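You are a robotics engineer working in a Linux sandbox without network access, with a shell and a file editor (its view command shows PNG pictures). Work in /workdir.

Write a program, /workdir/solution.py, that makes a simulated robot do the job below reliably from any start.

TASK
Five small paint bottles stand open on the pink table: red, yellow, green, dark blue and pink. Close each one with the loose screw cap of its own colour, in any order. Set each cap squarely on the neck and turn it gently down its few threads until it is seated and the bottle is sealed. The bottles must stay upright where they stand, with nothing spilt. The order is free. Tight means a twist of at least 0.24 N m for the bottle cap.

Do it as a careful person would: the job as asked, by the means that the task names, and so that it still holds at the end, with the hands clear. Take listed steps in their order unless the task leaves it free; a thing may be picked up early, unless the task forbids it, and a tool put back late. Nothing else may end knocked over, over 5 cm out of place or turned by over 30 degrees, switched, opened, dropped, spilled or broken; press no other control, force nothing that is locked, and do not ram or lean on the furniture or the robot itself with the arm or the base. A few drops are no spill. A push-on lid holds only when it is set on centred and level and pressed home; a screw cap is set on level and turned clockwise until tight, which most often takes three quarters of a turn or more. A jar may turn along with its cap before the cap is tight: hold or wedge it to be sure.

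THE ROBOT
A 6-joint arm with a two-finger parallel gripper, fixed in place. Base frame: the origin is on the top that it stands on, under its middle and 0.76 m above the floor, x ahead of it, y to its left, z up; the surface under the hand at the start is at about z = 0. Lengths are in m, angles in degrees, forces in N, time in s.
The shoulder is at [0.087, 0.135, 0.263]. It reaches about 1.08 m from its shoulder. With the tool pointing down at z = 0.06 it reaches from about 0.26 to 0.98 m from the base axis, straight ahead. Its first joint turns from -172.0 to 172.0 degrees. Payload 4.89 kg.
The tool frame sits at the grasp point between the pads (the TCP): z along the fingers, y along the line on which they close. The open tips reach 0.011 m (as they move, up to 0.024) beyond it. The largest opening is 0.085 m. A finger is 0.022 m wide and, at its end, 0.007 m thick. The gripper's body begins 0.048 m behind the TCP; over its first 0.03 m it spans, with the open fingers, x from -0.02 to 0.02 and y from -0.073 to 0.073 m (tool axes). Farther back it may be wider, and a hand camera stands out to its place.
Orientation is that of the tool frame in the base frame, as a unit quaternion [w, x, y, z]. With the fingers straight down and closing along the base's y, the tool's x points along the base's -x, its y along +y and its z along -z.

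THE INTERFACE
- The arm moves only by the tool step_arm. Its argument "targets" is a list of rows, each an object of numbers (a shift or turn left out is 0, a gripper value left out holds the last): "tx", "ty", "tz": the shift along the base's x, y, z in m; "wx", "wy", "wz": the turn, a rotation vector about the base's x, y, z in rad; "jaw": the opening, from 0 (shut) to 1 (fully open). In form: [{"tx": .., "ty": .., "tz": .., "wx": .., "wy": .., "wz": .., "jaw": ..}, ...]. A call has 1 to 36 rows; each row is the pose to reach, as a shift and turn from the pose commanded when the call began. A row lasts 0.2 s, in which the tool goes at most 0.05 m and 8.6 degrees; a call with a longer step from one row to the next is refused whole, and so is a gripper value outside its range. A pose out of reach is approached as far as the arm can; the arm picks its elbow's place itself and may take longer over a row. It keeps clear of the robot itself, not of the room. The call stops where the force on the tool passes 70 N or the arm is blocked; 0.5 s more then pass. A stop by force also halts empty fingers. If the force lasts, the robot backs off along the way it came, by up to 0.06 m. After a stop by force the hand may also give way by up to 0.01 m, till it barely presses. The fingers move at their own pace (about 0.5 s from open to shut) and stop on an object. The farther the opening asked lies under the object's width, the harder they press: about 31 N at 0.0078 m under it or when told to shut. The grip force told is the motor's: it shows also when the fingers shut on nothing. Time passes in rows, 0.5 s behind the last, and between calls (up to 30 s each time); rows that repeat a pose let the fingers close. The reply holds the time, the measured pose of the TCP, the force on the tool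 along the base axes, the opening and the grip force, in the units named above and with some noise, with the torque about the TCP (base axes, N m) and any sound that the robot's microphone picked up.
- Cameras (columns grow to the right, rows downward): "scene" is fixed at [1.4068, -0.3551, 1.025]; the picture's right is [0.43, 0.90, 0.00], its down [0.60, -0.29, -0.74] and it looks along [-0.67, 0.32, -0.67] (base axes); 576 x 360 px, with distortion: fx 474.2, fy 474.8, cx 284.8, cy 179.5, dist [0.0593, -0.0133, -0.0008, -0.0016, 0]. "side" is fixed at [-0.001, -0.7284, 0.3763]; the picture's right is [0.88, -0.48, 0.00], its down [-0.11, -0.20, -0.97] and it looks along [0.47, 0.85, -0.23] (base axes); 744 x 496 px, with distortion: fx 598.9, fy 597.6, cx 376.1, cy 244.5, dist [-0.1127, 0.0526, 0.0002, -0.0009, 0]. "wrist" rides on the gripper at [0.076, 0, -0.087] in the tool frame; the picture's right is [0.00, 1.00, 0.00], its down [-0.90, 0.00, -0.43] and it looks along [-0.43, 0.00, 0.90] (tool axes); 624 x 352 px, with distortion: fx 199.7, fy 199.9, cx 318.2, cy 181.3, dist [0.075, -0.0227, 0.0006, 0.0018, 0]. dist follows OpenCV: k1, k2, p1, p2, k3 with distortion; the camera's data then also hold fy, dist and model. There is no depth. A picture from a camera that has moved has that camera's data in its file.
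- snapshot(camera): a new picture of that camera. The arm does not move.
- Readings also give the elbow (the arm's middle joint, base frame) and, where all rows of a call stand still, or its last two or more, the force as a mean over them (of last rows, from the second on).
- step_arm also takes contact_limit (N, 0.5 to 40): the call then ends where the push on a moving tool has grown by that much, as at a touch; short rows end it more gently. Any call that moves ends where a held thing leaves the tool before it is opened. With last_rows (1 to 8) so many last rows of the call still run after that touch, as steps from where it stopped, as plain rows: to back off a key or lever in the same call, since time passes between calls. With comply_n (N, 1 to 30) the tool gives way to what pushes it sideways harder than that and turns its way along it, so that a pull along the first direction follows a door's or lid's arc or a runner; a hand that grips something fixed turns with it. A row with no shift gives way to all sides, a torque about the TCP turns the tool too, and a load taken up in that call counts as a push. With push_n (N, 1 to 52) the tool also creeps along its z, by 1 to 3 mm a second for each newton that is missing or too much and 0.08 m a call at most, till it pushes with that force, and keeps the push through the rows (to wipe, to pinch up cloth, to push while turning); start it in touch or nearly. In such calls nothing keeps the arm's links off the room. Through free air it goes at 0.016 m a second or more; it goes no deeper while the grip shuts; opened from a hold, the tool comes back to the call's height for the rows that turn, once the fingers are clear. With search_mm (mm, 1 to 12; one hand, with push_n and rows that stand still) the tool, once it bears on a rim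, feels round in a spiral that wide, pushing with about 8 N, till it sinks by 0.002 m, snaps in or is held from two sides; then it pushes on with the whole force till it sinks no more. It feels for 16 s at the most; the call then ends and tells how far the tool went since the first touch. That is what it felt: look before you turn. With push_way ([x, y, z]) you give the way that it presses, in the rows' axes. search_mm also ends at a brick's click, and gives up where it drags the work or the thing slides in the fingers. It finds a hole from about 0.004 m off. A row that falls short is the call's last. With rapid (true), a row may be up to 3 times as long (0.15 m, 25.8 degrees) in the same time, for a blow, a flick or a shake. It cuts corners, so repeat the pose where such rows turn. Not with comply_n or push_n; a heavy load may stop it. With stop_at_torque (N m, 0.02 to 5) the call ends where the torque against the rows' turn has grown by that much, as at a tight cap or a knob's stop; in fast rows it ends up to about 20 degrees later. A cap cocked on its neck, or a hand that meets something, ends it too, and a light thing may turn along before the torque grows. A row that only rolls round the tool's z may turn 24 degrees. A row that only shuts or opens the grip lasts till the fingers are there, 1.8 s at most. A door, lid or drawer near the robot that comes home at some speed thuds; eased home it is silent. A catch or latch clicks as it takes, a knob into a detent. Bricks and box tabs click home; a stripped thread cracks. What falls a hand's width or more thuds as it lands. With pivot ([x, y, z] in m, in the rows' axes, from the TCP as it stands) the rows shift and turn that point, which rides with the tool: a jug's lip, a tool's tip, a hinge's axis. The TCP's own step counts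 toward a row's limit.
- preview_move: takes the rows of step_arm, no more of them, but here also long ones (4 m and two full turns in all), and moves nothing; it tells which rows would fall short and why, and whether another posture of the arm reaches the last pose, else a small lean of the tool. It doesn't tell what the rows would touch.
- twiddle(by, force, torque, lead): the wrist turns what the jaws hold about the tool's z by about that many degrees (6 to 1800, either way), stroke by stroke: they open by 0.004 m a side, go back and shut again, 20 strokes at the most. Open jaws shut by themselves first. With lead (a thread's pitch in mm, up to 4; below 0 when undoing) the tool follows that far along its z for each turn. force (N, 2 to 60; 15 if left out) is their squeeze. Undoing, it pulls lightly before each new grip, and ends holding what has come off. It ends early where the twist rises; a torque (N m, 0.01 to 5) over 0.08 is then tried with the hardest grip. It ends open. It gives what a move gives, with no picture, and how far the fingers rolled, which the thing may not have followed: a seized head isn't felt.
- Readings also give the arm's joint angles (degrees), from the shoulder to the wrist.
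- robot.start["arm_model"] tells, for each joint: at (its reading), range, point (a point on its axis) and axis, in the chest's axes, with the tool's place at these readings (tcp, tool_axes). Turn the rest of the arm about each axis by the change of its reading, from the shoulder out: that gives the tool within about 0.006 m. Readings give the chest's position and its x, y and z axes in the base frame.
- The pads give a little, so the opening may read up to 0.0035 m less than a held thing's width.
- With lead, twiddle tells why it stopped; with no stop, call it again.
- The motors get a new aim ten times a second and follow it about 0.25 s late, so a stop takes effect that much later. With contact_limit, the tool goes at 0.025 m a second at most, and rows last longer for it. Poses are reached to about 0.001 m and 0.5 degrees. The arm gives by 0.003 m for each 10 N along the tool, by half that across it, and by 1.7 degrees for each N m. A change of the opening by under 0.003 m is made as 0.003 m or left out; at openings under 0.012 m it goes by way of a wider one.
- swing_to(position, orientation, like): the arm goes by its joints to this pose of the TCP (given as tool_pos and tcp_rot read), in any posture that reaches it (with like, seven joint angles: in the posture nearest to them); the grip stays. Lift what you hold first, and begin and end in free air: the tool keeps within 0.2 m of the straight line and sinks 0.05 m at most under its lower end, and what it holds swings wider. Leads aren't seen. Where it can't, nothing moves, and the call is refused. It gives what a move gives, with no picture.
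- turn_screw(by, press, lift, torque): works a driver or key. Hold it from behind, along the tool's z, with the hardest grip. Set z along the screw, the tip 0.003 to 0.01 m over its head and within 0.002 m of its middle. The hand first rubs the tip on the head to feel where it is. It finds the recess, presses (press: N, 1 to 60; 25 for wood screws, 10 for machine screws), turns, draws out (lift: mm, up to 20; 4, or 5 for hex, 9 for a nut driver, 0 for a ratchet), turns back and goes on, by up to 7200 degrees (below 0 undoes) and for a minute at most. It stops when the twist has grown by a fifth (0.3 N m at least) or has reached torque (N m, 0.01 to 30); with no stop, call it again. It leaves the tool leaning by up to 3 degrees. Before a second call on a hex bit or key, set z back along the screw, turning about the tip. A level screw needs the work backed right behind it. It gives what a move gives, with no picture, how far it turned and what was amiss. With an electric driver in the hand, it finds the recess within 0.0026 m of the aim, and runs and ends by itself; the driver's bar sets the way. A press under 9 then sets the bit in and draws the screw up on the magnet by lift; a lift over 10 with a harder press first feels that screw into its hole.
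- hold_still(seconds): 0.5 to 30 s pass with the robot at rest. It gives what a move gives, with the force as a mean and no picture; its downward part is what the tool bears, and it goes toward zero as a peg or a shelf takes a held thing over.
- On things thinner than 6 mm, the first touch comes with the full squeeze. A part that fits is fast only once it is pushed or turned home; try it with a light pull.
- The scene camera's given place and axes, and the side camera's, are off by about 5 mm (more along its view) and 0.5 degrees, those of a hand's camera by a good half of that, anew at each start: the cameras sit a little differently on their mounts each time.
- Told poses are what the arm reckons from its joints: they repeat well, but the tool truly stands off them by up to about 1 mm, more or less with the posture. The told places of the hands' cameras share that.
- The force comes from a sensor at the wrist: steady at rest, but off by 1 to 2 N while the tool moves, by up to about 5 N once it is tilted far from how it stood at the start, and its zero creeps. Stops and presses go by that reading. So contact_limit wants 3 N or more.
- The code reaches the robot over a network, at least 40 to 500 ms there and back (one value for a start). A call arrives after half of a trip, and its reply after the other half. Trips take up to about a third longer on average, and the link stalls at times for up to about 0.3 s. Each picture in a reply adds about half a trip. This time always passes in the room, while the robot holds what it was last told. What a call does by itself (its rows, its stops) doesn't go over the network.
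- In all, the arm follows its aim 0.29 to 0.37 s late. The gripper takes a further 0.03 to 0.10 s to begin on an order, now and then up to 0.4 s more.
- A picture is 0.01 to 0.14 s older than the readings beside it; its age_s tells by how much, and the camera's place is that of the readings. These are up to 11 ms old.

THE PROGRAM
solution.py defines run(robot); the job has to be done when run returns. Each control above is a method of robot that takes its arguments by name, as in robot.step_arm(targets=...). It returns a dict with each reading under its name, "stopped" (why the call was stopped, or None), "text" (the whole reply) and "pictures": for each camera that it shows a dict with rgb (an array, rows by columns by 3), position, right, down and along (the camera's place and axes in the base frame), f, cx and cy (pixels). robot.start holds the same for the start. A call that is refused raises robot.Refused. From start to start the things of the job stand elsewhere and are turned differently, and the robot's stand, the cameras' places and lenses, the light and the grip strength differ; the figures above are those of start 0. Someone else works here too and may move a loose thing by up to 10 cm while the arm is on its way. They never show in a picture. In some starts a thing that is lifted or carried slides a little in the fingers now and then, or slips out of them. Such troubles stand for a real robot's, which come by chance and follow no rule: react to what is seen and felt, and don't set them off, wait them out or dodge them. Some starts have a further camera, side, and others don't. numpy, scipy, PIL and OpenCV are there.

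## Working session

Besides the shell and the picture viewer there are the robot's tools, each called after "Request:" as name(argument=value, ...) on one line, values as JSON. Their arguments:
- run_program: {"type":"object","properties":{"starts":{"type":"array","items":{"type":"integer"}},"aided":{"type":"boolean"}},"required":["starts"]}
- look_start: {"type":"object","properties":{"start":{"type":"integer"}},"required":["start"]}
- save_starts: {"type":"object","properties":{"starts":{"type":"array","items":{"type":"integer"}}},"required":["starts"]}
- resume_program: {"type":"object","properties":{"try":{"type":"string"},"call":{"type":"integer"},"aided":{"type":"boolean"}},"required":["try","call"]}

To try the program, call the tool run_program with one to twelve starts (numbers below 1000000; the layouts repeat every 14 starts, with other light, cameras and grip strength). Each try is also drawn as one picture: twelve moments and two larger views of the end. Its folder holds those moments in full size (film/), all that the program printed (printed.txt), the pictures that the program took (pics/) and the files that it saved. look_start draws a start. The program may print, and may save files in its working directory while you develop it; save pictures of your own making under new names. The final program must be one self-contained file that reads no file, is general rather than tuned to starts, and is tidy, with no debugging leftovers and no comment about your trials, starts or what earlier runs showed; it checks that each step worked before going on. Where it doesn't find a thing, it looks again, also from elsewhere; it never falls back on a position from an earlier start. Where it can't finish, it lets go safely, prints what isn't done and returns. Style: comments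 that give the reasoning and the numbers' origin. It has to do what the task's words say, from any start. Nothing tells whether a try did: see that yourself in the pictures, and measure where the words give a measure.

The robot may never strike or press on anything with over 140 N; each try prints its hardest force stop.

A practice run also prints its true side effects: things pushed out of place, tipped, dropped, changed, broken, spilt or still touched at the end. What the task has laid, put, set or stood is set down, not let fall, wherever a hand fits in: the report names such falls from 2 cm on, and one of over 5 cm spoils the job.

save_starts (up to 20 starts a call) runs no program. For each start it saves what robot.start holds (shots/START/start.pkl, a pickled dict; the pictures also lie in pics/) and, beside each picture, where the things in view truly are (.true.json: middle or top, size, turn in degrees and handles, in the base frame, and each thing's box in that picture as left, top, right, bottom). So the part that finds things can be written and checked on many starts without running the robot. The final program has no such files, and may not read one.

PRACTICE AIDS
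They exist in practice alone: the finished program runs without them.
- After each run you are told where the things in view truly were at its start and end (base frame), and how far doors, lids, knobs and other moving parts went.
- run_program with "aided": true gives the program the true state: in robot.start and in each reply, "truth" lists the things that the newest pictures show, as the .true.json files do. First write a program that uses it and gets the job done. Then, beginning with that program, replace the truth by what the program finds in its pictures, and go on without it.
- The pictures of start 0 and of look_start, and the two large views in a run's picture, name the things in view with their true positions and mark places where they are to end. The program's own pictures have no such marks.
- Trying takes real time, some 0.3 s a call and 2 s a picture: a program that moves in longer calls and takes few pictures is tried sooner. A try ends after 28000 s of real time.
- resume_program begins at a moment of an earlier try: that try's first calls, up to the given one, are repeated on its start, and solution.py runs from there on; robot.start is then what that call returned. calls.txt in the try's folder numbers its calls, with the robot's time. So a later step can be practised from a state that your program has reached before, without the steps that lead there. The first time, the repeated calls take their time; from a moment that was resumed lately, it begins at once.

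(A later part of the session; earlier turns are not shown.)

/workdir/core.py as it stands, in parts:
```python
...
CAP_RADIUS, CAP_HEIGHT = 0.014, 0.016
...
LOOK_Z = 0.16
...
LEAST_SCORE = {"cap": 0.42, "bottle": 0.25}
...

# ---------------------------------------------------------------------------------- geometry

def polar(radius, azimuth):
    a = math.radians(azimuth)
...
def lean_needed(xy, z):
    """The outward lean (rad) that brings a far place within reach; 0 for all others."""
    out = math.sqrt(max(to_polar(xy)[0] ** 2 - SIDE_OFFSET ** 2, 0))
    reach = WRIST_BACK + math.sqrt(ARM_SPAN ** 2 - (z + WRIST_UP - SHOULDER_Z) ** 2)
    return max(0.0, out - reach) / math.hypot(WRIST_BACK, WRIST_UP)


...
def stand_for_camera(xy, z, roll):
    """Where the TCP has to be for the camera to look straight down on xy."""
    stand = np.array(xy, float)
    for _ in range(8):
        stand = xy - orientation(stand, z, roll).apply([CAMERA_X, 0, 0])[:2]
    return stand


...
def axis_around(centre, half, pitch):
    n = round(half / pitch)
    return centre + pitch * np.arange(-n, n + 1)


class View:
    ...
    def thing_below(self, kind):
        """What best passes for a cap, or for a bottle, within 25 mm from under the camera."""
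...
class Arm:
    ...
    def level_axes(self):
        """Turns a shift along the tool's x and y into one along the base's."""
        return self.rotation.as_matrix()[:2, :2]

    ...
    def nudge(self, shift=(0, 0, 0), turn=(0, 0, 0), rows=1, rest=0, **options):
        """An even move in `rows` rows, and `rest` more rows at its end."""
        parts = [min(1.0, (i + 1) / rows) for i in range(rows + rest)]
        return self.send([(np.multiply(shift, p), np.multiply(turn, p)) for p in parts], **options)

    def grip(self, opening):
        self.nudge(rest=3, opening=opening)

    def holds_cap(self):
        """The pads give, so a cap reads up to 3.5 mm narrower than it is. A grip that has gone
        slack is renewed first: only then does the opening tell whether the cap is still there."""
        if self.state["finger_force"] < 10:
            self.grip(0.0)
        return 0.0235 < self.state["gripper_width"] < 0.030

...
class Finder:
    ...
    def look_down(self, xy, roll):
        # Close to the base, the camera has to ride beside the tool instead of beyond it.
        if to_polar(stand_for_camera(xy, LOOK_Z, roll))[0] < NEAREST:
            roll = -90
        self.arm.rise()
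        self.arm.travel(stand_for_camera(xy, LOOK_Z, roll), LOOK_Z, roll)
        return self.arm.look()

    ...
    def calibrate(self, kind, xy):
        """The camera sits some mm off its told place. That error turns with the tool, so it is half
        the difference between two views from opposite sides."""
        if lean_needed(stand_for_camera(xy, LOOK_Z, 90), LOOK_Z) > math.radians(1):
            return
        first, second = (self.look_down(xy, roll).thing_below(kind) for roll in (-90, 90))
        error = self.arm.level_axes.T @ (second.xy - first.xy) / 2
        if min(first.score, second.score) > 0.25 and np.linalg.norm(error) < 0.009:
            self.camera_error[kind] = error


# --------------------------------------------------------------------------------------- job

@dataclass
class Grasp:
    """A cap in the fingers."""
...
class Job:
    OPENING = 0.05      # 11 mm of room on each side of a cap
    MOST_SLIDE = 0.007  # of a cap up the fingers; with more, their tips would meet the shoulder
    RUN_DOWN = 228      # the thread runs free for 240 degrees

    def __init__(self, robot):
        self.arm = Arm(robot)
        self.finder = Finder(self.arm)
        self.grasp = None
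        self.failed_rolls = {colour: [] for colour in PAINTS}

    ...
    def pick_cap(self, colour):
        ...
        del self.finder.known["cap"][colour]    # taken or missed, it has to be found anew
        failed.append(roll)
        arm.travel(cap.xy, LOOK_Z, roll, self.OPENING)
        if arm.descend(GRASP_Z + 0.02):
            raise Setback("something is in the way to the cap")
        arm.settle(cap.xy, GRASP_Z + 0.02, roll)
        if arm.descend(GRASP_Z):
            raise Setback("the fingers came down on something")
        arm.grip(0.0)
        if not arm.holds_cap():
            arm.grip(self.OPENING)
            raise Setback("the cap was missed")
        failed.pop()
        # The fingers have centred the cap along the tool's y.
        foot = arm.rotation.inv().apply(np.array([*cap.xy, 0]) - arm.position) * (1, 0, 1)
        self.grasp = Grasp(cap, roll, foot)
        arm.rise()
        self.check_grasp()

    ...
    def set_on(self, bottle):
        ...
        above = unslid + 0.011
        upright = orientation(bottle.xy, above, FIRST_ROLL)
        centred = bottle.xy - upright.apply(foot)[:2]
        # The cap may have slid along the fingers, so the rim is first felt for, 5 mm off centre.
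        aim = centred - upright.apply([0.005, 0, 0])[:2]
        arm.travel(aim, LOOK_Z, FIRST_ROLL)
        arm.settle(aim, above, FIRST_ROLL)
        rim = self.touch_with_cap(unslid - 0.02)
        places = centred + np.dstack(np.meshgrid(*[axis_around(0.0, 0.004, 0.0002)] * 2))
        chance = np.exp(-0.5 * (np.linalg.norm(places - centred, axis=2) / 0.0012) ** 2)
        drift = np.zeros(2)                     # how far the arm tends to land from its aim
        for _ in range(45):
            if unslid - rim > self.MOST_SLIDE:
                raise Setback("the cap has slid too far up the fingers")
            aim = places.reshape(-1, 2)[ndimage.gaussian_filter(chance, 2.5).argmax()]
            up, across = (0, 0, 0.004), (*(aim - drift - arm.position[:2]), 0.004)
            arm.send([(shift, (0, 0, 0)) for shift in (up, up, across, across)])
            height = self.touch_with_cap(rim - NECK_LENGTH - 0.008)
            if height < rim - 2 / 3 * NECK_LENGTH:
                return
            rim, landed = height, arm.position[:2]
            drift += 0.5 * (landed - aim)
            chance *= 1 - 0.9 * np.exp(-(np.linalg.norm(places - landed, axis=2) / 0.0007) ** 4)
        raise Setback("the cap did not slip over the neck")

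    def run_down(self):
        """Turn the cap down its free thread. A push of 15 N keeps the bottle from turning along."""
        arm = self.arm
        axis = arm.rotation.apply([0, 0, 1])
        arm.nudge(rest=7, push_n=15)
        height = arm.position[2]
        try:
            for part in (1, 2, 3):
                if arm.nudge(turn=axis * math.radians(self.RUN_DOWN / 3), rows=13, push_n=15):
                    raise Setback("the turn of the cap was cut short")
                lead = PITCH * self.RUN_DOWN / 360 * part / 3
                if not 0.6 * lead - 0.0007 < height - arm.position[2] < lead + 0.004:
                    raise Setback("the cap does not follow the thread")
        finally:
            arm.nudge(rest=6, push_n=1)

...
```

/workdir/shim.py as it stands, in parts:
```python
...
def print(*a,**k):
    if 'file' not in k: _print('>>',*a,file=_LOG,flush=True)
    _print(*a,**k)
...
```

```bash
cd /workdir && cat shim.py; cat summ.py; cat lg.sh; cat /tmp/ed.py; ls; ls runs | tail -30
```

```text
# ---- development logging
import sys as _sys, pickle as _pickle, traceback as _tb
_LOG=open('log.txt','w'); _PICS=[]
def _log(*a): print(*a,file=_LOG,flush=True)
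_print=print
def print(*a,**k):
    if 'file' not in k: _print('>>',*a,file=_LOG,flush=True)
    _print(*a,**k)
def _where():
    return '/'.join(f.name for f in _tb.extract_stack()[:-2] if f.name in dir(Job)+dir(Finder)+['step','release']+['descend','settle','grip','rise','travel'] and f.name not in ('close','__init__','look_down','find','touch_with_cap','check_hints'))
class _Robot:
    def __init__(s,r): s.r=r; s.start=r.start; s.Refused=r.Refused; s.n=0; s.last=r.start
    def step_arm(s,**k):
        r=s.r.step_arm(**k); s.n+=1; s.last=r
        w,x,y,z=r['tcp_rot']; ax=Rotation.from_quat([x,y,z,w]).apply([0,0,1]); tt=''
        for t in r.get('truth') or []:
            if 'bottle' in t['name'] and np.hypot(t['centre'][0]-r['tool_pos'][0],t['centre'][1]-r['tool_pos'][1])<0.03:
                tt+=' | %s %s %.0f/%s'%('cap' if 'cap' in t['name'] else 'bot',t['centre'],t['yaw'],t['tilt'])
        extra=[l for l in r['text'].split('\n') if any(q in l.lower() for q in ('sound','heard','click','thud','crack'))]
        L=k['targets'][-1]
        _log(s.n,_where(),'t',r['time'],'d[%.1f %.1f %.1f]'%tuple(1e3*L[q] for q in('tx','ty','tz')),r['tool_pos'],'lean %.1f %.1f'%tuple(np.degrees(ax[:2])),'roll',r['joint angles'][-1],'F',r.get('mean force',r['contact_force']),'T',r['ft_torque'],'w',r['gripper_width'],r['finger_force'],('TOUCH' if 'changed by as much' in (r['stopped'] or '') else (r['stopped'] or '')[:90]),tt,*extra)
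        return r
    def snapshot(s,**k):
        r=s.r.snapshot(**k); s.n+=1
        _PICS.append(dict(n=s.n,where=_where(),pic=r['pictures']['wrist'],p=s.last['tool_pos'],q=s.last['tcp_rot'],truth=r.get('truth')))
        _log(s.n,_where(),'SNAP',len(_PICS))
        return r
_fit=View.fit
def _fit2(s,c,xy,reach):
    o=_fit(s,c,xy,reach)
    if reach==0.02: _log('   aside %.1f %.2f'%(1e3*distance(o[0],xy),o[1]))
    return o
View.fit=_fit2
_spot=spot
def spot(v,k):
    o=sorted(_spot(v,k),key=lambda t:-t.score); _log('   spot',k,len(v),'; '.join('%s %.2f %s'%(t.colour,t.score,np.round(t.xy,3)) for t in o[:14])); return o
_hrh=Finder.has_right_height
def _hrh2(s,k,t):
    o=_hrh(s,k,t); _log('   height',t.kind,t.colour,np.round(t.xy,4),'%.2f'%t.score,o); return o
Finder.has_right_height=_hrh2
_tb_=View.thing_below
def _tb2(s,k):
    t=_tb_(s,k); _log('   below',t.kind,t.colour,np.round(t.xy,4),'%.2f'%t.score); return t
View.thing_below=_tb2
_run=run
def run(robot):
    try: _run(_Robot(robot))
    finally: _pickle.dump(_PICS,open('pics.pkl','wb'))
import re,sys,glob,numpy as np
V=len(sys.argv)>2
for f in sorted(glob.glob('/workdir/runs/%s*/log.txt'%sys.argv[1])):
    print('==',f.split('/')[-2]); out=[]; pre=''; taps=[]; aside=''; A=[]; B=[]
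    for l in open(f):
        m=re.match(r'(\d+) (\S*) t (\S+) d\[(.*?)\] (\[.*?\]).*roll (\S+) F (\[.*?\]) T (\[.*?\]) w (\S+) (\S+)(.*)',l)
        if m and taps and not m[2].startswith('set_on'): out.append('rim%.1f x%d %.1f'%(taps[0],(len(taps)+1)//2-1,taps[-1])); taps=[]
        if l.startswith('>>'):
            t=l[3:].strip(); t='OK' if 'and tight' in t else t
            if V or t!='OK' or any(o[0] in '{T!' or o.startswith('SUR') and o is not out[0] for o in out): print('  ',' '.join(out),'=>',t)
            else: B.append(' '.join(o for o in out if o.startswith('rim')).split()[1] if any(o.startswith('rim') for o in out) else '-')
            out=[]
        elif l.startswith('   aside'): aside=l[9:].strip()
        elif l.startswith('   height'):
            if 'False' in l: out.append('no(%s; %s)'%(re.sub(' +',' ',l[10:-7]),aside))
            else: A.append([float(x) for x in aside.split()]+[float(l.split()[-2])])
        elif l.startswith('   spot cap'): out.append('SURVEY'+l.split()[2])
        elif l.startswith('   below') and float(l.split()[-1])<0.33: out.append('low'+l.split()[-1])
        elif m:
            w=m[2]; p=eval(m[5]); F=eval(m[7]); T=eval(m[8]); y=re.findall(r'bot \[.*?\] (-?\d+)/(\d+)',l)
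            if w=='pick_cap/grip' and float(m[9])<0.04: out.append('#%s grip%.0fN'%(m[1],float(m[10])))
            if w=='set_on/descend': taps.append(1e3*p[2])
            if w=='run_down': out.append('r%.1f'%(1e3*p[2]))
            if w=='tighten/descend': top='#%s top%.1f'%(m[1],1e3*p[2])+('(%s)'%y[0][0] if y else '')
            if w=='tighten/step' and top: out.append(top); top=''
            if w=='tighten/step' and float(m[6])>-158 and T[2]>0.1: out.append('%.0f'%(100*T[2]))
            if w=='tighten/step': pre='%.0fN'%F[2]
            if w=='tighten/release': out.append(pre+('(%s)'%y[0][0] if y else '')+' z%.1f'%(1e3*p[2]))
            if y and int(y[0][1])>2: out.append('TILT%s@%s'%(y[0][1],m[1]))
            if 'stopped' in m[11] or 'heard' in m[11]: out.append('{#%s %s %s}'%(m[1],w,re.sub(r'\| (bot|cap) .*?/\d+','',m[11]).strip()))
            last=m[1],m[3]
    if out: print(' '.join(out))
    A=np.array(A); print('   plain:',*B,'calls',*last,'| aside max %.1f min %.2f top min %.2f'%(A[:,0].max(),A[:,1].min(),A[:,2].min()) if len(A) else '')
#!/bin/bash
# usage: lg.sh run pattern [from] [to]
sed -e 's/, /,/g' -e 's/stopped in row \([0-9]*\): the force on the tool changed.*was as[a-z]* */TOUCH\1 /' runs/$1/log.txt | awk -v a=${3:-0} -v b=${4:-99999} '{if ($1+0>0) n=$1+0; if (n>=a && n<=b) print}' | grep -E "$2" | cut -c1-${W:-235}
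s=open('/workdir/core.py').read()
def rep(a,b,cnt=1):
    global s
    assert s.count(a)==cnt,(s.count(a),a); s=s.replace(a,b)
rep('''WRIST_BACK, WRIST_UP =''','''NEAREST = 0.22                  # to that axis: any nearer, the folded arm meets its own body
WRIST_BACK, WRIST_UP =''')
rep('''if 0.22 < to_polar(thing.xy)[0] < 0.99 and -105 < to_polar(thing.xy)[1] < 38]''','''if NEAREST < to_polar(thing.xy)[0] < 0.99 and -105 < to_polar(thing.xy)[1] < 38]''')
rep('''    def look_down(self, xy, roll):
        self.arm.rise()
''','''    def look_down(self, xy, roll):
        # Close to the base, the camera has to ride beside the tool instead of beyond it.
        if to_polar(stand_for_camera(xy, LOOK_Z, roll))[0] < NEAREST:
            roll = -90
        self.arm.rise()
''')
open('/workdir/core.py','w').write(s)
__pycache__
core.py
core_015.py
core_018.py
dat.py
layouts.pkl
lg.sh
lib0.py
lib1.py
log.txt
mont.py
pics
runs
shim.py
shots
solution.py
start0
summ.py
sv.py
vis0.py
vis1.py
vis2.py
vis3.py
018_start55
018_start56
018_start57
018_start58
018_start59
018_start60
018_start61
018_start62
018_start63
018_start64
018_start65
018_start66
019_start0
020_start67
020_start68
020_start69
020_start70
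020_start71
020_start72
020_start73
020_start74
020_start75
020_start76
020_start77
020_start78
021_start68
021_start76
021_start78
022_start69
023_start71
```

```bash
cd /workdir && ls runs/022_start69 runs/023_start71 runs/023_start71/film runs/022_start69/pics | head -60; cat runs/022_start69/printed.txt | cut -c1-400; cat runs/023_start71/printed.txt | cut -c1-400; diff solution.py core.py | head -60; cat mont.py
```

```text
runs/022_start69:
calls.txt
film
film.png
pics
printed.txt
solution.py

runs/022_start69/pics:
270_wrist.json
270_wrist.png

runs/023_start71:
calls.txt
film
film.png
pics
printed.txt
solution.py

runs/023_start71/film:
00_0s.png
01_25s.png
02_54s.png
03_84s.png
04_110s.png
05_145s.png
06_196s.png
07_244s.png
08_306s.png
09_380s.png
10_472s.png
11_558s.png
grip 389.3 [0.6574, -0.1629, 0.0245] 0.0276 19.9  [([0.657, -0.163, 0.008], 45.0, 0)]
rise 390.6 [0.6572, -0.1629, 0.1197] 0.0232 0.0 stopped in row 5: the held thing left the tool; th [([0.658, -0.166, 0.008], 52.0, 0)]
rest 392.1 [0.6572, -0.1629, 0.1198] 0.0232 0.1  [([0.658, -0.166, 0.008], 52.0, 0)]
moved 393.9 [0.6069, -0.1327, 0.1696] 0.0232 0.0  [([0.658, -0.166, 0.008], 52.0, 0)]
rest 396.4 [0.607, -0.1328, 0.1695] 0.0232 0.0  [([0.658, -0.166, 0.008], 52.0, 0)]
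grip 551.4 [0.6943, -0.0559, 0.0253] 0.0273 15.2  [([0.694, -0.056, 0.008], 44.0, 0)]
rise 553.4 [0.6943, -0.056, 0.1699] 0.0273 16.1  [([0.694, -0.056, 0.153], 44.0, 0)]
moved 555.2 [0.5393, 0.02, 0.1638] 0.0232 0.0 stopped in row 6: the held thing left the tool; th [([0.493, -0.088, 0.106], 132.0, 0), ([0.619, -0.014, 0.008], 80.0, 0)]
rest 558.0 [0.5393, 0.0199, 0.1639] 0.0232 0.0  [([0.493, -0.088, 0.106], 132.0, 0), ([0.619, -0.014, 0.008], 80.0, 0)]
797,811d796
< 
< def run(robot):
<     arm=Arm(robot)
<     def show(tag):
<         s=arm.state
<         c=[t for t in s.get('truth') or [] if t['name']=='bottle cap' and distance(t['centre'],arm.position)<0.13]
<         print(tag,s['time'],s['tool_pos'],s['gripper_width'],s['finger_force'],(s['stopped'] or '')[:50],[(t['centre'],t['yaw'],t['tilt']) for t in c])
<     robot.snapshot(camera='wrist')
<     arm.grip(0.0235); show('grip')
<     arm.rise(); show('rise')
<     try: arm.travel((0.416,0.051),0.16,-160)
<     except Setback: pass
<     show('moved')
<     robot.snapshot(camera='wrist')
<     arm.nudge(rest=8); show('rest')
import sys,cv2,numpy as np
def mont(ims,cols,out):
    h=max(i.shape[0] for i in ims); w=max(i.shape[1] for i in ims)
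    ims=[cv2.copyMakeBorder(i,0,h-i.shape[0],0,w-i.shape[1],0) for i in ims]
    while len(ims)%cols: ims.append(np.zeros_like(ims[0]))
    cv2.imwrite(out,np.vstack([np.hstack(ims[i:i+cols]) for i in range(0,len(ims),cols)]))
if __name__=='__main__':
    mont([cv2.imread(f) for f in sys.argv[3:]],int(sys.argv[2]),sys.argv[1])
```

```bash
cd /workdir && W=220 ./lg.sh 020_start69 '.' 466 490; echo; W=220 ./lg.sh 020_start71 '.' 440 460
```

```text
466 pick_cap/measure SNAP 101
   below cap yellow [ 0.6927 -0.2062] 0.72
467 pick_cap/has_right_height/travel t 758.6 d[31.2 -26.7 -0.3] [0.6667,-0.1782,0.1599] lean -0.3 -0.0 roll -159.9 F [0.0,-0.1,-0.5] T [0.05,0.02,-0.02] w 0.0 16.2  
468 pick_cap/has_right_height SNAP 102
   aside 1.2 0.70
   height cap yellow [ 0.69   -0.2061] 0.72 True
469 pick_cap/bottles_near/measure/travel t 761.0 d[-183.0 126.3 0.1] [0.4842,-0.0517,0.1601] lean 0.3 0.0 roll -159.9 F [0.7,-0.4,-0.3] T [0.1,0.08,-0.01] w 0.0 16.4  
470 pick_cap/bottles_near/measure SNAP 103
   below bottle yellow [ 0.5396 -0.1062] 0.58
471 pick_cap/measure/travel t 763.3 d[154.4 -98.3 -0.1] [0.639,-0.1504,0.16] lean -0.3 0.1 roll -160.5 F [0.2,0.1,0.1] T [0.02,0.03,0.01] w 0.0 16.3  
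472 pick_cap/measure SNAP 104
   below cap yellow [ 0.6927 -0.2065] 0.70
473 pick_cap/travel t 764.9 d[50.9 -56.0 0.0] [0.6893,-0.2061,0.1603] lean 0.4 0.1 roll -159.8 F [0.5,-0.1,-0.3] T [0.04,0.06,0.01] w 0.0496 0.0  
474 pick_cap/descend t 772.7 d[0.0 0.0 -115.3] [0.6898,-0.2063,0.0453] lean 0.4 -0.0 roll -159.8 F [0.2,-0.3,0.3] T [0.08,0.03,-0.01] w 0.0496 0.1  
475 pick_cap/settle/travel t 773.8 d[0.1 -0.1 -0.3] [0.6899,-0.2064,0.0444] lean 0.0 -0.3 roll -159.6 F [0.5,-0.6,0.1] T [0.13,0.06,-0.01] w 0.0496 0.0  
476 pick_cap/descend t 776.5 d[0.0 0.0 -19.4] [0.6901,-0.2065,0.0257] lean 0.0 -0.3 roll -159.6 F [0.4,-0.5,0.3] T [0.1,0.07,0.01] w 0.0496 0.1  
477 pick_cap/grip t 778.2 d[0.0 0.0 0.0] [0.6896,-0.2064,0.026] lean -0.2 0.1 roll -160.1 F [0.39,-0.31,1.79] T [0.16,0.09,0.01] w 0.0272 20.6  
478 pick_cap/rise t 780.1 d[0.0 0.0 144.0] [0.6895,-0.2062,0.1691] lean -0.3 -0.0 roll -160.1 F [0.6,-0.1,-0.8] T [0.05,0.08,-0.02] w 0.0272 21.2  
479 measure/travel t 782.6 d[-206.0 154.5 -9.1] [0.4836,-0.0516,0.1602] lean 0.0 -0.3 roll -159.5 F [1.3,-0.2,0.3] T [0.09,0.17,-0.02] w 0.0272 20.5  
480 measure SNAP 105
   below bottle yellow [ 0.5395 -0.1066] 0.57
481 set_on/travel t 784.2 d[49.8 -50.6 -0.2] [0.5334,-0.1025,0.1601] lean 0.1 0.5 roll -160.7 F [0.5,-0.2,-0.2] T [0.07,0.08,-0.02] w 0.0272 20.4  
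482 set_on/settle/travel t 785.3 d[-0.0 0.3 -13.1] [0.5334,-0.1024,0.1466] lean -0.0 -0.1 roll -159.8 F [0.5,-0.4,0.3] T [0.11,0.07,0.0] w 0.0272 20.8  
483 set_on/descend t 787.5 d[0.0 0.0 -30.6] [0.5337,-0.1025,0.1358] lean -0.0 -0.1 roll -159.8 F [0.5,-0.2,0.7] T [0.07,0.07,0.01] w 0.0272 20.9 TOUCH 
484 set_on/descend t 788.6 d[0.0 0.0 -19.8] [0.5337,-0.1025,0.1358] lean -0.0 -0.1 roll -159.8 F [0.7,-0.1,0.4] T [0.05,0.09,0.0] w 0.0272 21.0 TOUCH 
485 set_on t 790.1 d[3.0 -3.4 4.0] [0.5366,-0.1052,0.1396] lean -0.0 -0.1 roll -159.9 F [0.5,-0.5,0.3] T [0.11,0.08,-0.02] w 0.0272 21.1  
486 set_on/descend t 791.6 d[0.0 0.0 -21.3] [0.5368,-0.1052,0.1357] lean -0.0 -0.1 roll -159.9 F [0.8,-0.5,0.6] T [0.11,0.11,-0.02] w 0.0272 21.4 TOUCH 
487 set_on/descend t 792.7 d[0.0 0.0 -17.4] [0.5368,-0.1052,0.1357] lean -0.0 -0.1 roll -159.9 F [0.9,-0.5,0.5] T [0.11,0.12,-0.01] w 0.0272 20.7 TOUCH 
488 set_on t 794.2 d[-0.2 -1.5 4.0] [0.536,-0.1067,0.1395] lean -0.0 -0.1 roll -160.1 F [0.9,-0.2,0.0] T [0.06,0.13,-0.02] w 0.0272 20.7  
489 set_on/descend t 795.7 d[0.0 0.0 -21.3] [0.5361,-0.1066,0.1359] lean -0.0 -0.1 roll -160.1 F [0.4,-0.6,0.5] T [0.13,0.08,0.0] w 0.0272 20.5 TOUCH 
490 set_on/descend t 796.8 d[0.0 0.0 -17.7] [0.5362,-0.1066,0.1359] lean -0.0 -0.1 roll -160.1 F [1.0,-0.6,0.3] T [0.13,0.12,0.01] w 0.0272 20.5 TOUCH 

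440 pick_cap/has_right_height SNAP 98
   aside 1.2 0.82
   height cap green [0.5817 0.0094] 0.82 True
441 pick_cap/bottles_near/measure/travel t 776.7 d[-111.4 -62.1 -0.2] [0.44,-0.0327,0.1597] lean -0.2 0.1 roll -159.8 F [0.8,-0.1,-0.8] T [0.01,0.13,0.02] w 0.0 21.1  
442 pick_cap/bottles_near/measure SNAP 99
   below closed bottle yellow [ 0.4949 -0.0855] 0.56
443 pick_cap/bottles_near/measure/travel t 778.6 d[-23.6 84.2 0.3] [0.4166,0.0513,0.1602] lean 0.2 -0.2 roll -159.5 F [0.4,-0.3,-0.3] T [0.06,0.06,0.01] w 0.0 20.7  
444 pick_cap/bottles_near/measure SNAP 100
   below bottle green [0.4806 0.0116] 0.65
445 pick_cap/measure/travel t 784.1 d[45.5 -30.0 -0.1] [0.4622,0.0215,0.1601] lean -0.0 0.2 roll -32.4 F [-0.3,1.0,-0.5] T [-0.13,-0.05,0.02] w 0.0 21.7  
446 pick_cap/measure/travel t 789.4 d[42.6 -37.8 -0.1] [0.5049,-0.0162,0.1597] lean -0.1 0.1 roll 95.6 F [-0.4,0.6,0.2] T [-0.08,-0.06,0.01] w 0.0 21.3  
447 pick_cap/measure/travel t 791.6 d[10.8 -11.4 -0.0] [0.5151,-0.028,0.1605] lean -0.1 0.2 roll 129.4 F [-0.2,0.7,-0.4] T [-0.1,-0.01,0.02] w 0.0 21.4  
448 pick_cap/measure SNAP 101
   below cap green [0.5795 0.0121] 0.82
449 pick_cap/travel t 793.5 d[66.7 38.2 -0.5] [0.5824,0.0108,0.1596] lean -0.0 -0.4 roll 130.5 F [0.0,-0.7,-0.9] T [0.11,-0.02,0.02] w 0.0505 0.0  
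450 pick_cap/descend t 801.5 d[0.0 0.0 -114.6] [0.5822,0.0102,0.0449] lean -0.0 -0.4 roll 130.4 F [-0.3,-0.2,0.0] T [0.04,-0.04,0.02] w 0.0505 0.1  
451 pick_cap/settle/travel t 802.7 d[-0.4 -0.0 0.1] [0.5818,0.0109,0.0451] lean 0.3 0.3 roll 130.2 F [0.3,0.3,-0.6] T [-0.04,0.04,0.02] w 0.0505 0.0  
452 pick_cap/settle t 803.9 d[-0.0 -0.7 -0.1] [0.5821,0.01,0.0451] lean 0.3 0.3 roll 130.1 F [-0.1,0.1,-0.2] T [0.0,-0.01,0.05] w 0.0505 0.0  
453 pick_cap/descend t 807.0 d[0.0 0.0 -20.1] [0.5821,0.01,0.0252] lean 0.3 0.3 roll 130.0 F [0.0,0.0,0.4] T [0.01,-0.01,0.03] w 0.0505 0.0  
454 pick_cap/grip t 808.8 d[0.0 0.0 0.0] [0.5824,0.0099,0.0256] lean 0.2 0.2 roll 129.8 F [-0.41,-0.12,1.93] T [0.04,0.02,0.03] w 0.0273 26.8  
455 pick_cap/rise t 810.8 d[0.0 0.0 144.4] [0.581,0.0097,0.1699] lean -0.0 0.1 roll 129.8 F [-0.1,0.0,-0.5] T [-0.01,0.01,0.03] w 0.0273 27.2  
456 measure/travel t 816.0 d[-72.2 23.4 -4.4] [0.5095,0.0327,0.1647] lean 0.0 0.1 roll 2.2 F [0.5,0.3,-0.5] T [-0.03,0.08,0.01] w 0.0273 27.8  
457 measure/travel t 821.2 d[-72.9 15.5 -4.4] [0.4368,0.0484,0.1603] lean 0.1 -0.1 roll -125.7 F [0.4,-0.2,-0.3] T [0.06,0.09,0.01] w 0.0267 27.0  
458 measure/travel t 823.5 d[-19.5 2.8 -1.2] [0.4175,0.0511,0.1589] lean -0.1 -0.1 roll -159.6 F [0.0,-0.1,-0.4] T [0.01,-0.01,0.04] w 0.0267 26.5  
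459 measure SNAP 102
   below bottle green [0.4807 0.0115] 0.66
460 set_on/travel t 825.4 d[58.6 -39.1 1.1] [0.4759,0.0123,0.1603] lean 0.0 0.0 roll -160.3 F [-0.2,1.1,-0.5] T [-0.17,0.01,0.03] w 0.0267 26.7  
```

```bash
cd /workdir && ls runs/023_start71/pics; python3 mont.py /tmp/m.png 2 runs/022_start69/pics/*.png runs/023_start71/pics/*.png; grep -n "slipped\|left the tool" runs/020_start69/log.txt runs/020_start71/log.txt | cut -c1-200; head -3 runs/022_start69/calls.txt | cut -c1-200; tail -12 runs/022_start69/calls.txt | cut -c1-150; tail -12 runs/023_start71/calls.txt | cut -c1-150
```

```text
356_wrist.json
356_wrist.png
361_wrist.json
361_wrist.png
runs/020_start69/log.txt:282:235 pick_cap/rise t 390.0 d[0.0 0.0 145.5] [0.6571, -0.163, 0.12] lean -0.1 0.3 roll -159.6 F [0.3, 0.2, 0.0] T [0.01, 0.03, 0.0] w 0.0 16.3 stopped in row 5: the held thi
runs/020_start69/log.txt:283:>> Setback at the yellow bottle: the cap slipped out.
runs/020_start71/log.txt:372:314 measure/travel t 555.0 d[-277.5 107.4 -10.3] [0.5397, 0.0202, 0.1637] lean 0.1 0.2 roll -160.2 F [0.4, -0.4, -0.2] T [0.07, 0.07, 0.01] w 0.0 14.4 stopped in row 6: th
runs/020_start71/log.txt:373:>> Setback at the green bottle: a move was cut short (stopped in row 6: the held thing left the tool; the commanded pose is now the measured one).
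1 3.7 s step_arm
2 3.8 s snapshot
3 5.9 s step_arm
228 373.4 s step_arm
229 373.5 s snapshot
230 375.1 s step_arm
231 382.9 s step_arm
232 384.0 s step_arm
233 386.9 s step_arm
234 387.0 s snapshot
235 389.3 s step_arm
236 390.6 s step_arm
237 392.1 s step_arm
238 393.9 s step_arm
239 396.4 s step_arm
306 535.2 s step_arm
307 535.4 s snapshot
308 537.1 s step_arm
309 545.1 s step_arm
310 546.3 s step_arm
311 549.2 s step_arm
312 549.3 s snapshot
313 551.4 s step_arm
314 553.4 s step_arm
315 555.2 s step_arm
316 555.4 s snapshot
317 558.0 s step_arm
```

View /tmp/m.png

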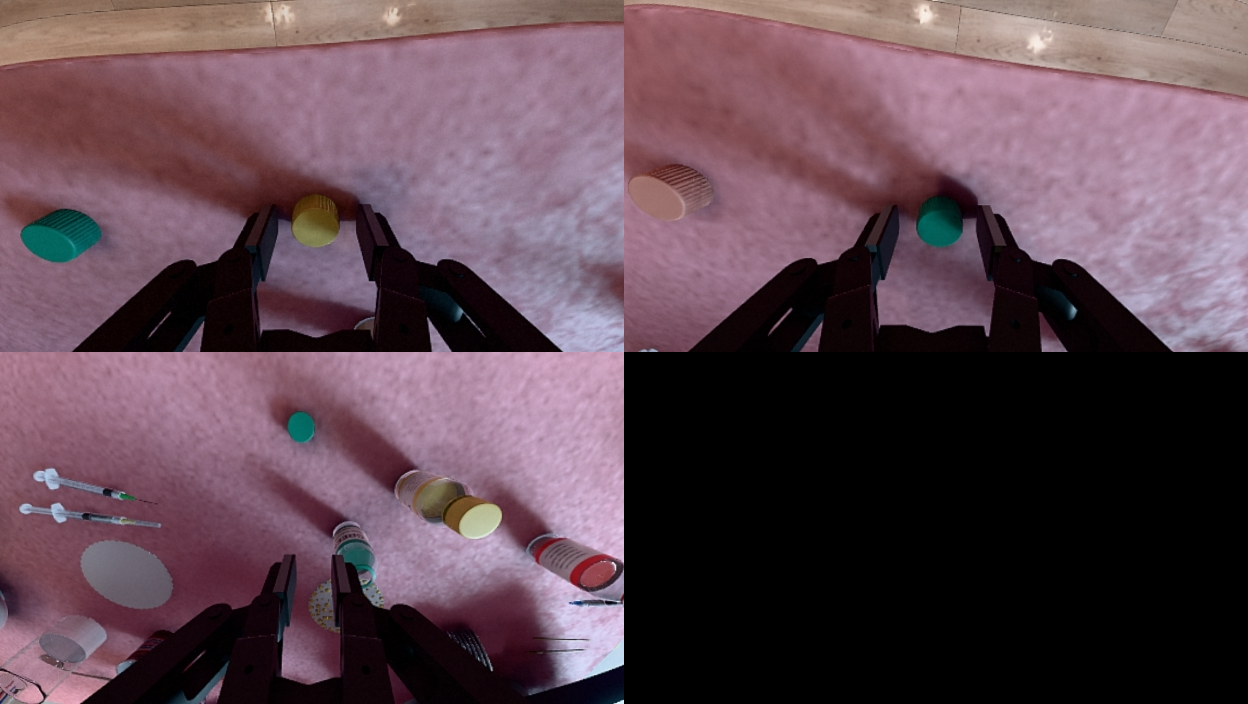

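```bash
cd /workdir && cp core.py core_020.py && cat > /tmp/tap.py <<'E'
import numpy as np
from scipy import ndimage
rng=np.random.default_rng(0)
def sim(off,cap,kr,scale,half=0.006,N=120):
    ax=np.arange(-half,half+1e-9,0.00025); P=np.dstack(np.meshgrid(ax,ax))
    ch=(1+(np.linalg.norm(P,axis=2)/scale)**2)**-2
    for i in range(N):
        aim=P.reshape(-1,2)[ndimage.gaussian_filter(ch,2).argmax()]
        land=aim+rng.normal(0,0.0003,2)
        if np.linalg.norm(land-off)<cap: return i+1
        ch*=1-0.9*np.exp(-(np.linalg.norm(P-land,axis=2)/kr)**4)
    return 999
for cap in (0.0007,0.001):
  for kr in (0.0008,0.001,0.0012):
    out=[]
    for d in (0.5,1.2,2,3,4,5,6):
        n=[sim(1e-3*d*np.array([np.cos(a),np.sin(a)]),cap,kr,0.002) for a in rng.uniform(0,6.3,24)]
        out.append('%.1f: %d/%d'%(d,np.median(n),max(n)))
    print(cap,kr,' | '.join(out))
E
python3 /tmp/tap.py
```

```text
0.0007 0.0008 0.5: 2/18 | 1.2: 5/12 | 2.0: 11/82 | 3.0: 25/999 | 4.0: 44/999 | 5.0: 75/999 | 6.0: 114/999
0.0007 0.001 0.5: 1/15 | 1.2: 4/107 | 2.0: 7/87 | 3.0: 19/64 | 4.0: 32/999 | 5.0: 56/999 | 6.0: 78/999
0.0007 0.0012 0.5: 1/68 | 1.2: 5/999 | 2.0: 8/102 | 3.0: 20/999 | 4.0: 29/999 | 5.0: 81/999 | 6.0: 57/999
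0.001 0.0008 0.5: 1/1 | 1.2: 3/5 | 2.0: 8/14 | 3.0: 17/29 | 4.0: 38/44 | 5.0: 62/80 | 6.0: 97/118
0.001 0.001 0.5: 1/2 | 1.2: 3/5 | 2.0: 6/11 | 3.0: 14/27 | 4.0: 28/42 | 5.0: 48/74 | 6.0: 65/79
0.001 0.0012 0.5: 1/2 | 1.2: 3/30 | 2.0: 5/9 | 3.0: 11/28 | 4.0: 22/70 | 5.0: 34/76 | 6.0: 51/106
```

```bash
cd /workdir && cat > /tmp/edlib.py <<'E'
s=open('/workdir/core.py').read()
def rep(a,b,cnt=1):
    global s
    assert s.count(a)==cnt,(s.count(a),a); s=s.replace(a,b)
def between(a,b,new):
    global s
    assert s.count(a)==1,(s.count(a),a)
    i=s.index(a); j=s.index(b,i); s=s[:i]+new+s[j:]
def save(): open('/workdir/core.py','w').write(s)
E
cat > /tmp/ed.py <<'E'
exec(open('/tmp/edlib.py').read())
rep('''        if self.state["finger_force"] < 10:
            self.grip(0.0)
        return 0.0235 < self.state["gripper_width"] < 0.030''','''        if self.state["finger_force"] < 5:
            self.grip(0.0)
        return CAP_RADIUS * 2 - 0.0035 < self.state["gripper_width"] < CAP_RADIUS * 2 + 0.002''')
rep('''        arm.grip(0.0)
        if not arm.holds_cap():''','''        arm.grip(self.CARRYING)
        if not arm.holds_cap():''')
rep('''    MOST_SLIDE =''','''    CARRYING = 0.0235   # about 18 N; fingers told to shut would fling a cap that slips out
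    MOST_SLIDE =''')
rep('''        arm.nudge(rest=7, push_n=15)
''','''        arm.grip(0.0)
        arm.nudge(rest=7, push_n=15)
''')
rep('''[axis_around(0.0, 0.004, 0.0002)] * 2))
        chance = np.exp(-0.5 * (np.linalg.norm(places - centred, axis=2) / 0.0012) ** 2)''','''[axis_around(0.0, 0.006, 0.00025)] * 2))
        # The errors of camera and arm add up to 1 or 2 mm as a rule, but can reach 5.
        chance = (1 + (np.linalg.norm(places - centred, axis=2) / 0.002) ** 2) ** -2
''' .rstrip('\n'))
rep('for _ in range(45):','for _ in range(110):')
rep('gaussian_filter(chance, 2.5)','gaussian_filter(chance, 2)')
rep('''axis=2) / 0.0007) ** 4)''','''axis=2) / 0.001) ** 4)''')
between('''        if lean_needed(stand_for_camera(xy, LOOK_Z, 90)''','''

# ------------''','''        if lean_needed(stand_for_camera(xy, LOOK_Z, 90), LOOK_Z) > math.radians(1):
            return
        places = []
        for roll in (-90, 90):
            thing = self.look_down(xy, roll).thing_below(kind)
            if abs(self.arm.roll - roll) > 3 or thing.score < LEAST_SCORE[kind]:
                return          # the next thing of this kind may suit better
            places.append(thing.xy)
        error = self.arm.level_axes.T @ (places[1] - places[0]) / 2
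        if np.linalg.norm(error) < 0.009:
            self.camera_error[kind] = error
''')
save()
E
python3 /tmp/ed.py && diff core_020.py core.py; cat core.py shim.py > solution.py; python3 -c "import ast;ast.parse(open('/workdir/solution.py').read())"
```

```text
339c339
<         if self.state["finger_force"] < 10:
---
>         if self.state["finger_force"] < 5:
341c341
<         return 0.0235 < self.state["gripper_width"] < 0.030
---
>         return CAP_RADIUS * 2 - 0.0035 < self.state["gripper_width"] < CAP_RADIUS * 2 + 0.002
528,530c528,535
<         first, second = (self.look_down(xy, roll).thing_below(kind) for roll in (-90, 90))
<         error = self.arm.level_axes.T @ (second.xy - first.xy) / 2
<         if min(first.score, second.score) > 0.25 and np.linalg.norm(error) < 0.009:
---
>         places = []
>         for roll in (-90, 90):
>             thing = self.look_down(xy, roll).thing_below(kind)
>             if abs(self.arm.roll - roll) > 3 or thing.score < LEAST_SCORE[kind]:
>                 return          # the next thing of this kind may suit better
>             places.append(thing.xy)
>         error = self.arm.level_axes.T @ (places[1] - places[0]) / 2
>         if np.linalg.norm(error) < 0.009:
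545a551
>     CARRYING = 0.0235   # about 18 N; fingers told to shut would fling a cap that slips out
601c607
<         arm.grip(0.0)
---
>         arm.grip(self.CARRYING)
642,643c648,650
<         places = centred + np.dstack(np.meshgrid(*[axis_around(0.0, 0.004, 0.0002)] * 2))
<         chance = np.exp(-0.5 * (np.linalg.norm(places - centred, axis=2) / 0.0012) ** 2)
---
>         places = centred + np.dstack(np.meshgrid(*[axis_around(0.0, 0.006, 0.00025)] * 2))
>         # The errors of camera and arm add up to 1 or 2 mm as a rule, but can reach 5.
>         chance = (1 + (np.linalg.norm(places - centred, axis=2) / 0.002) ** 2) ** -2
645c652
<         for _ in range(45):
---
>         for _ in range(110):
648c655
<             aim = places.reshape(-1, 2)[ndimage.gaussian_filter(chance, 2.5).argmax()]
---
>             aim = places.reshape(-1, 2)[ndimage.gaussian_filter(chance, 2).argmax()]
656c663
<             chance *= 1 - 0.9 * np.exp(-(np.linalg.norm(places - landed, axis=2) / 0.0007) ** 4)
---
>             chance *= 1 - 0.9 * np.exp(-(np.linalg.norm(places - landed, axis=2) / 0.001) ** 4)
662a670
>         arm.grip(0.0)
```

Request:
run_program(starts=[68,76,78])

```text
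start 68: the program ran to its end; ended at 1119 s after 619 calls; force stops 0; side effects: none; picture: runs/024_start68/film.png
truly, at the start (base frame, m): bottle of green watercolour middle [0.524, 0.214, 0.055], turned -30.0 degrees; bottle of red watercolour middle [0.514, -0.121, 0.055], turned 125.0 degrees; bottle of yellow watercolour middle [0.443, -0.25, 0.055], turned -65.0 degrees; bottle of dark blue watercolour middle [0.287, -0.371, 0.055], turned -21.0 degrees; bottle of pink watercolour middle [0.915, 0.294, 0.055], turned -10.0 degrees; innermost cup of the lying stack middle [0.26, -0.002, 0.03], turned -13.0 degrees; stacked paper cup middle [0.261, 0.003, 0.029], turned 175.0 degrees; stacked paper cup middle [0.262, 0.009, 0.028], turned 154.0 degrees; bottle cap middle [0.516, -0.233, 0.008], turned 45.0 degrees; stacked paper cup middle [0.263, 0.014, 0.027], turned -20.0 degrees; stacked paper cup middle [0.264, 0.02, 0.027], turned -5.0 degrees; stacked paper cup middle [0.265, 0.025, 0.026], turned -159.0 degrees; stacked paper cup middle [0.266, 0.03, 0.025], turned 169.0 degrees; bottle cap middle [0.622, -0.127, 0.008], turned 45.0 degrees; scalloped card middle [0.405, 0.111, 0.001], turned 20.0 degrees; blue-hub syringe middle [0.227, -0.199, 0.005], turned 149.0 degrees
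truly, at the end (base frame, m): bottle of green watercolour middle [0.524, 0.219, 0.055], turned -65.0 degrees; bottle of red watercolour middle [0.517, -0.119, 0.055], turned 83.0 degrees; bottle of yellow watercolour middle [0.444, -0.247, 0.055], turned -86.0 degrees; bottle of dark blue watercolour middle [0.289, -0.365, 0.055], turned -43.0 degrees; bottle of pink watercolour middle [0.915, 0.294, 0.055], turned -20.0 degrees; bottle cap middle [0.915, 0.294, 0.106], turned 146.0 degrees; needle guard middle [0.847, 0.382, 0.003], turned 115.0 degrees; green-hub syringe plunger middle [0.749, 0.277, 0.006], slid to -0.0 (shut 0.0, open 0.053); yellow-hub syringe plunger middle [0.741, 0.328, 0.007], slid to 0.0255 (shut 0.0, open 0.053); green-hub syringe middle [0.725, 0.257, 0.005], turned -49.0 degrees; yellow-hub syringe middle [0.703, 0.286, 0.005], turned -42.0 degrees; sponge middle [0.834, 0.453, 0.016]; needle guard middle [0.677, 0.257, 0.005], turned -42.0 degrees; blank scalloped card middle [0.632, 0.352, 0.001], turned -155.0 degrees; bottle cap middle [0.524, 0.219, 0.106], turned 121.0 degrees; bowl middle [0.742, 0.566, 0.026], turned 45.0 degrees
truly, parts that move: blue-hub syringe plunger slides from 0 (shut) to 53 (open) mm: 30.6 at the start, 30.6 to 30.6 on the way, 30.6 at the end; turntable plate turns from 0 (shut) to 360 (open) degrees: -0 at the start, -0 to -0 on the way, -0 at the end; green-hub syringe plunger slides from 0 (shut) to 53 (open) mm: -0 at the start, -0 to -0 on the way, -0 at the end; yellow-hub syringe plunger slides from 0 (shut) to 53 (open) mm: 25.5 at the start, 25.5 to 25.5 on the way, 25.5 at the end
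The dark blue bottle is closed and tight.
The red bottle is closed and tight.
The yellow bottle is closed and tight.
The green bottle is closed and tight.
The pink bottle is closed and tight.

start 76: the program ran to its end; ended at 956 s after 567 calls; force stops 0; side effects: none; picture: runs/024_start76/film.png
truly, at the start (base frame, m): bottle of green watercolour middle [0.74, 0.004, 0.055], turned 128.0 degrees; bottle of red watercolour middle [0.462, -0.189, 0.055], turned -142.0 degrees; bottle of yellow watercolour middle [0.384, -0.144, 0.055], turned -118.0 degrees; bottle of dark blue watercolour middle [0.148, -0.354, 0.055], turned -73.0 degrees; bottle of pink watercolour middle [0.583, 0.057, 0.055], turned 110.0 degrees; bottle cap middle [0.375, -0.375, 0.008], turned 45.0 degrees; blue-hub syringe plunger middle [0.159, -0.288, 0.007], slid to 0.0306 (shut 0.0, open 0.053); blue-hub syringe middle [0.191, -0.235, 0.005], turned 149.0 degrees; bottle cap middle [0.481, -0.269, 0.008], turned 45.0 degrees; needle guard middle [0.094, -0.307, 0.003], turned 115.0 degrees; cocktail stick middle [0.121, -0.192, 0.001], turned 145.0 degrees; cocktail stick middle [0.096, -0.177, 0.001], turned 152.0 degrees
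truly, at the end (base frame, m): bottle of green watercolour middle [0.738, 0.004, 0.055], turned 114.0 degrees; bottle of red watercolour middle [0.46, -0.189, 0.055], turned -148.0 degrees; bottle of yellow watercolour middle [0.382, -0.141, 0.055], turned -131.0 degrees; bottle of dark blue watercolour middle [0.145, -0.35, 0.055], turned 108.0 degrees; bottle of pink watercolour middle [0.584, 0.057, 0.055], turned 100.0 degrees; bottle cap middle [0.145, -0.35, 0.106], turned -68.0 degrees; blue-hub syringe plunger middle [0.159, -0.288, 0.007], slid to 0.0306 (shut 0.0, open 0.053); blue-hub syringe middle [0.191, -0.235, 0.005], turned 149.0 degrees; needle guard middle [0.094, -0.307, 0.003], turned 115.0 degrees; cocktail stick middle [0.121, -0.192, 0.001], turned 145.0 degrees; bottle cap middle [0.382, -0.141, 0.106], turned 167.0 degrees; cocktail stick middle [0.096, -0.177, 0.001], turned 152.0 degrees; bottle cap middle [0.46, -0.189, 0.106], turned 134.0 degrees; innermost cup of the lying stack middle [0.225, -0.037, 0.03], turned -13.0 degrees; stacked paper cup middle [0.226, -0.032, 0.029], turned 175.0 degrees; stacked paper cup middle [0.227, -0.027, 0.028], turned 154.0 degrees
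truly, parts that move: blue-hub syringe plunger slides from 0 (shut) to 53 (open) mm: 30.6 at the start, 30.6 to 30.6 on the way, 30.6 at the end; turntable plate turns from 0 (shut) to 360 (open) degrees: -0 at the start, -0 to -0 on the way, -0 at the end; green-hub syringe plunger slides from 0 (shut) to 53 (open) mm: -0 at the start, -0 to -0 on the way, -0 at the end; yellow-hub syringe plunger slides from 0 (shut) to 53 (open) mm: 25.5 at the start, 25.5 to 25.5 on the way, 25.5 at the end
Setback at the dark blue bottle: the cap did not get tight.
The red bottle is closed and tight.
The yellow bottle is closed and tight.
The green bottle is closed and tight.
The pink bottle is closed and tight.
Setback at the dark blue bottle: the cap did not get tight.
The dark blue bottle is closed and tight.

start 78: the program ran to its end; ended at 1112 s after 568 calls; force stops 0; side effects: none; picture: runs/024_start78/film.png
truly, at the start (base frame, m): bottle of green watercolour middle [0.545, -0.219, 0.055], turned 104.0 degrees; bottle of red watercolour middle [0.482, -0.055, 0.055], turned -103.0 degrees; bottle of yellow watercolour middle [0.39, -0.113, 0.055], turned -177.0 degrees; bottle of dark blue watercolour middle [0.269, -0.431, 0.055], turned -147.0 degrees; bottle of pink watercolour middle [0.864, 0.291, 0.055], turned 58.0 degrees; cup of dark blue water middle [0.303, 0.348, 0.029], turned 139.0 degrees; bottle cap middle [0.276, 0.467, 0.106], turned 33.0 degrees; cup of yellow water middle [0.23, 0.293, 0.029], turned 92.0 degrees; spare paper cup middle [0.481, 0.375, 0.029], turned 65.0 degrees; cup of green water middle [0.361, 0.417, 0.029], turned -174.0 degrees; bottle cap middle [0.334, 0.515, 0.106], turned 41.0 degrees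; scalloped card middle [0.37, 0.075, 0.001], turned 20.0 degrees; cup of red water middle [0.173, 0.223, 0.029], turned 45.0 degrees; bottle of violet watercolour middle [0.276, 0.467, 0.055], turned 33.0 degrees; cup of turquoise water middle [0.204, 0.387, 0.029], turned -33.0 degrees; cup of pink water middle [0.439, 0.46, 0.029], turned -127.0 degrees
truly, at the end (base frame, m): bottle of green watercolour middle [0.546, -0.216, 0.055], turned 97.0 degrees; bottle of red watercolour middle [0.479, -0.054, 0.055], turned -114.0 degrees; bottle of yellow watercolour middle [0.39, -0.114, 0.055], turned 172.0 degrees; bottle of dark blue watercolour middle [0.266, -0.432, 0.055], turned -160.0 degrees; bottle of pink watercolour middle [0.862, 0.291, 0.055], turned 51.0 degrees; bottle cap middle [0.862, 0.291, 0.106], turned 144.0 degrees; needle guard middle [0.811, 0.347, 0.003], turned 115.0 degrees; yellow-hub syringe plunger middle [0.706, 0.293, 0.007], slid to 0.0255 (shut 0.0, open 0.053); sponge middle [0.799, 0.417, 0.016]; green-hub syringe plunger middle [0.714, 0.242, 0.006], slid to -0.0 (shut 0.0, open 0.053); green-hub syringe middle [0.69, 0.221, 0.005], turned -49.0 degrees; yellow-hub syringe middle [0.668, 0.25, 0.005], turned -42.0 degrees; needle guard middle [0.641, 0.221, 0.005], turned -42.0 degrees; blank scalloped card middle [0.596, 0.316, 0.001], turned -155.0 degrees; bowl middle [0.707, 0.53, 0.026], turned 45.0 degrees; lab beaker middle [0.569, 0.463, 0.048], turned 75.0 degrees
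truly, parts that move: blue-hub syringe plunger slides from 0 (shut) to 53 (open) mm: 30.6 at the start, 30.6 to 30.6 on the way, 30.6 at the end; turntable plate turns from 0 (shut) to 360 (open) degrees: -0 at the start, -0 to -0 on the way, -0 at the end; green-hub syringe plunger slides from 0 (shut) to 53 (open) mm: -0 at the start, -0 to -0 on the way, -0 at the end; yellow-hub syringe plunger slides from 0 (shut) to 53 (open) mm: 25.5 at the start, 25.5 to 25.5 on the way, 25.5 at the end
The dark blue bottle is closed and tight.
The red bottle is closed and tight.
The yellow bottle is closed and tight.
The green bottle is closed and tight.
The pink bottle is closed and tight.
```

```bash
cd /workdir && python3 summ.py 024 | cut -c1-900
```

```text
== 024_start68
   plain: x6 x32 x15 x3 x5 calls 619 1119.0 | aside max 7.8 min 0.59 top min 0.37
== 024_start76
   SURVEY21 #103 grip19N rim132.4 x15 122.7 r122.6 r122.0 r121.0 r120.1 r120.4 #174 top137.7 13 12 18 18 26 25 23 23 29 22 25 23 22 25 27 24 26 23 57N z137.5 => Setback at the dark blue bottle: the cap did not get tight.
   #505 top137.3 24 21 25 19 24 22 21 23 26 23 21 22 25 21 26 22 57N z137.3 => Setback at the dark blue bottle: the cap did not get tight.
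   plain: x1 x1 x2 x2 - calls 567 955.9 | aside max 8.5 min 0.59 top min 0.39
== 024_start78
   plain: x23 x2 x18 x6 x3 calls 568 1112.1 | aside max 6.4 min 0.59 top min 0.44
```

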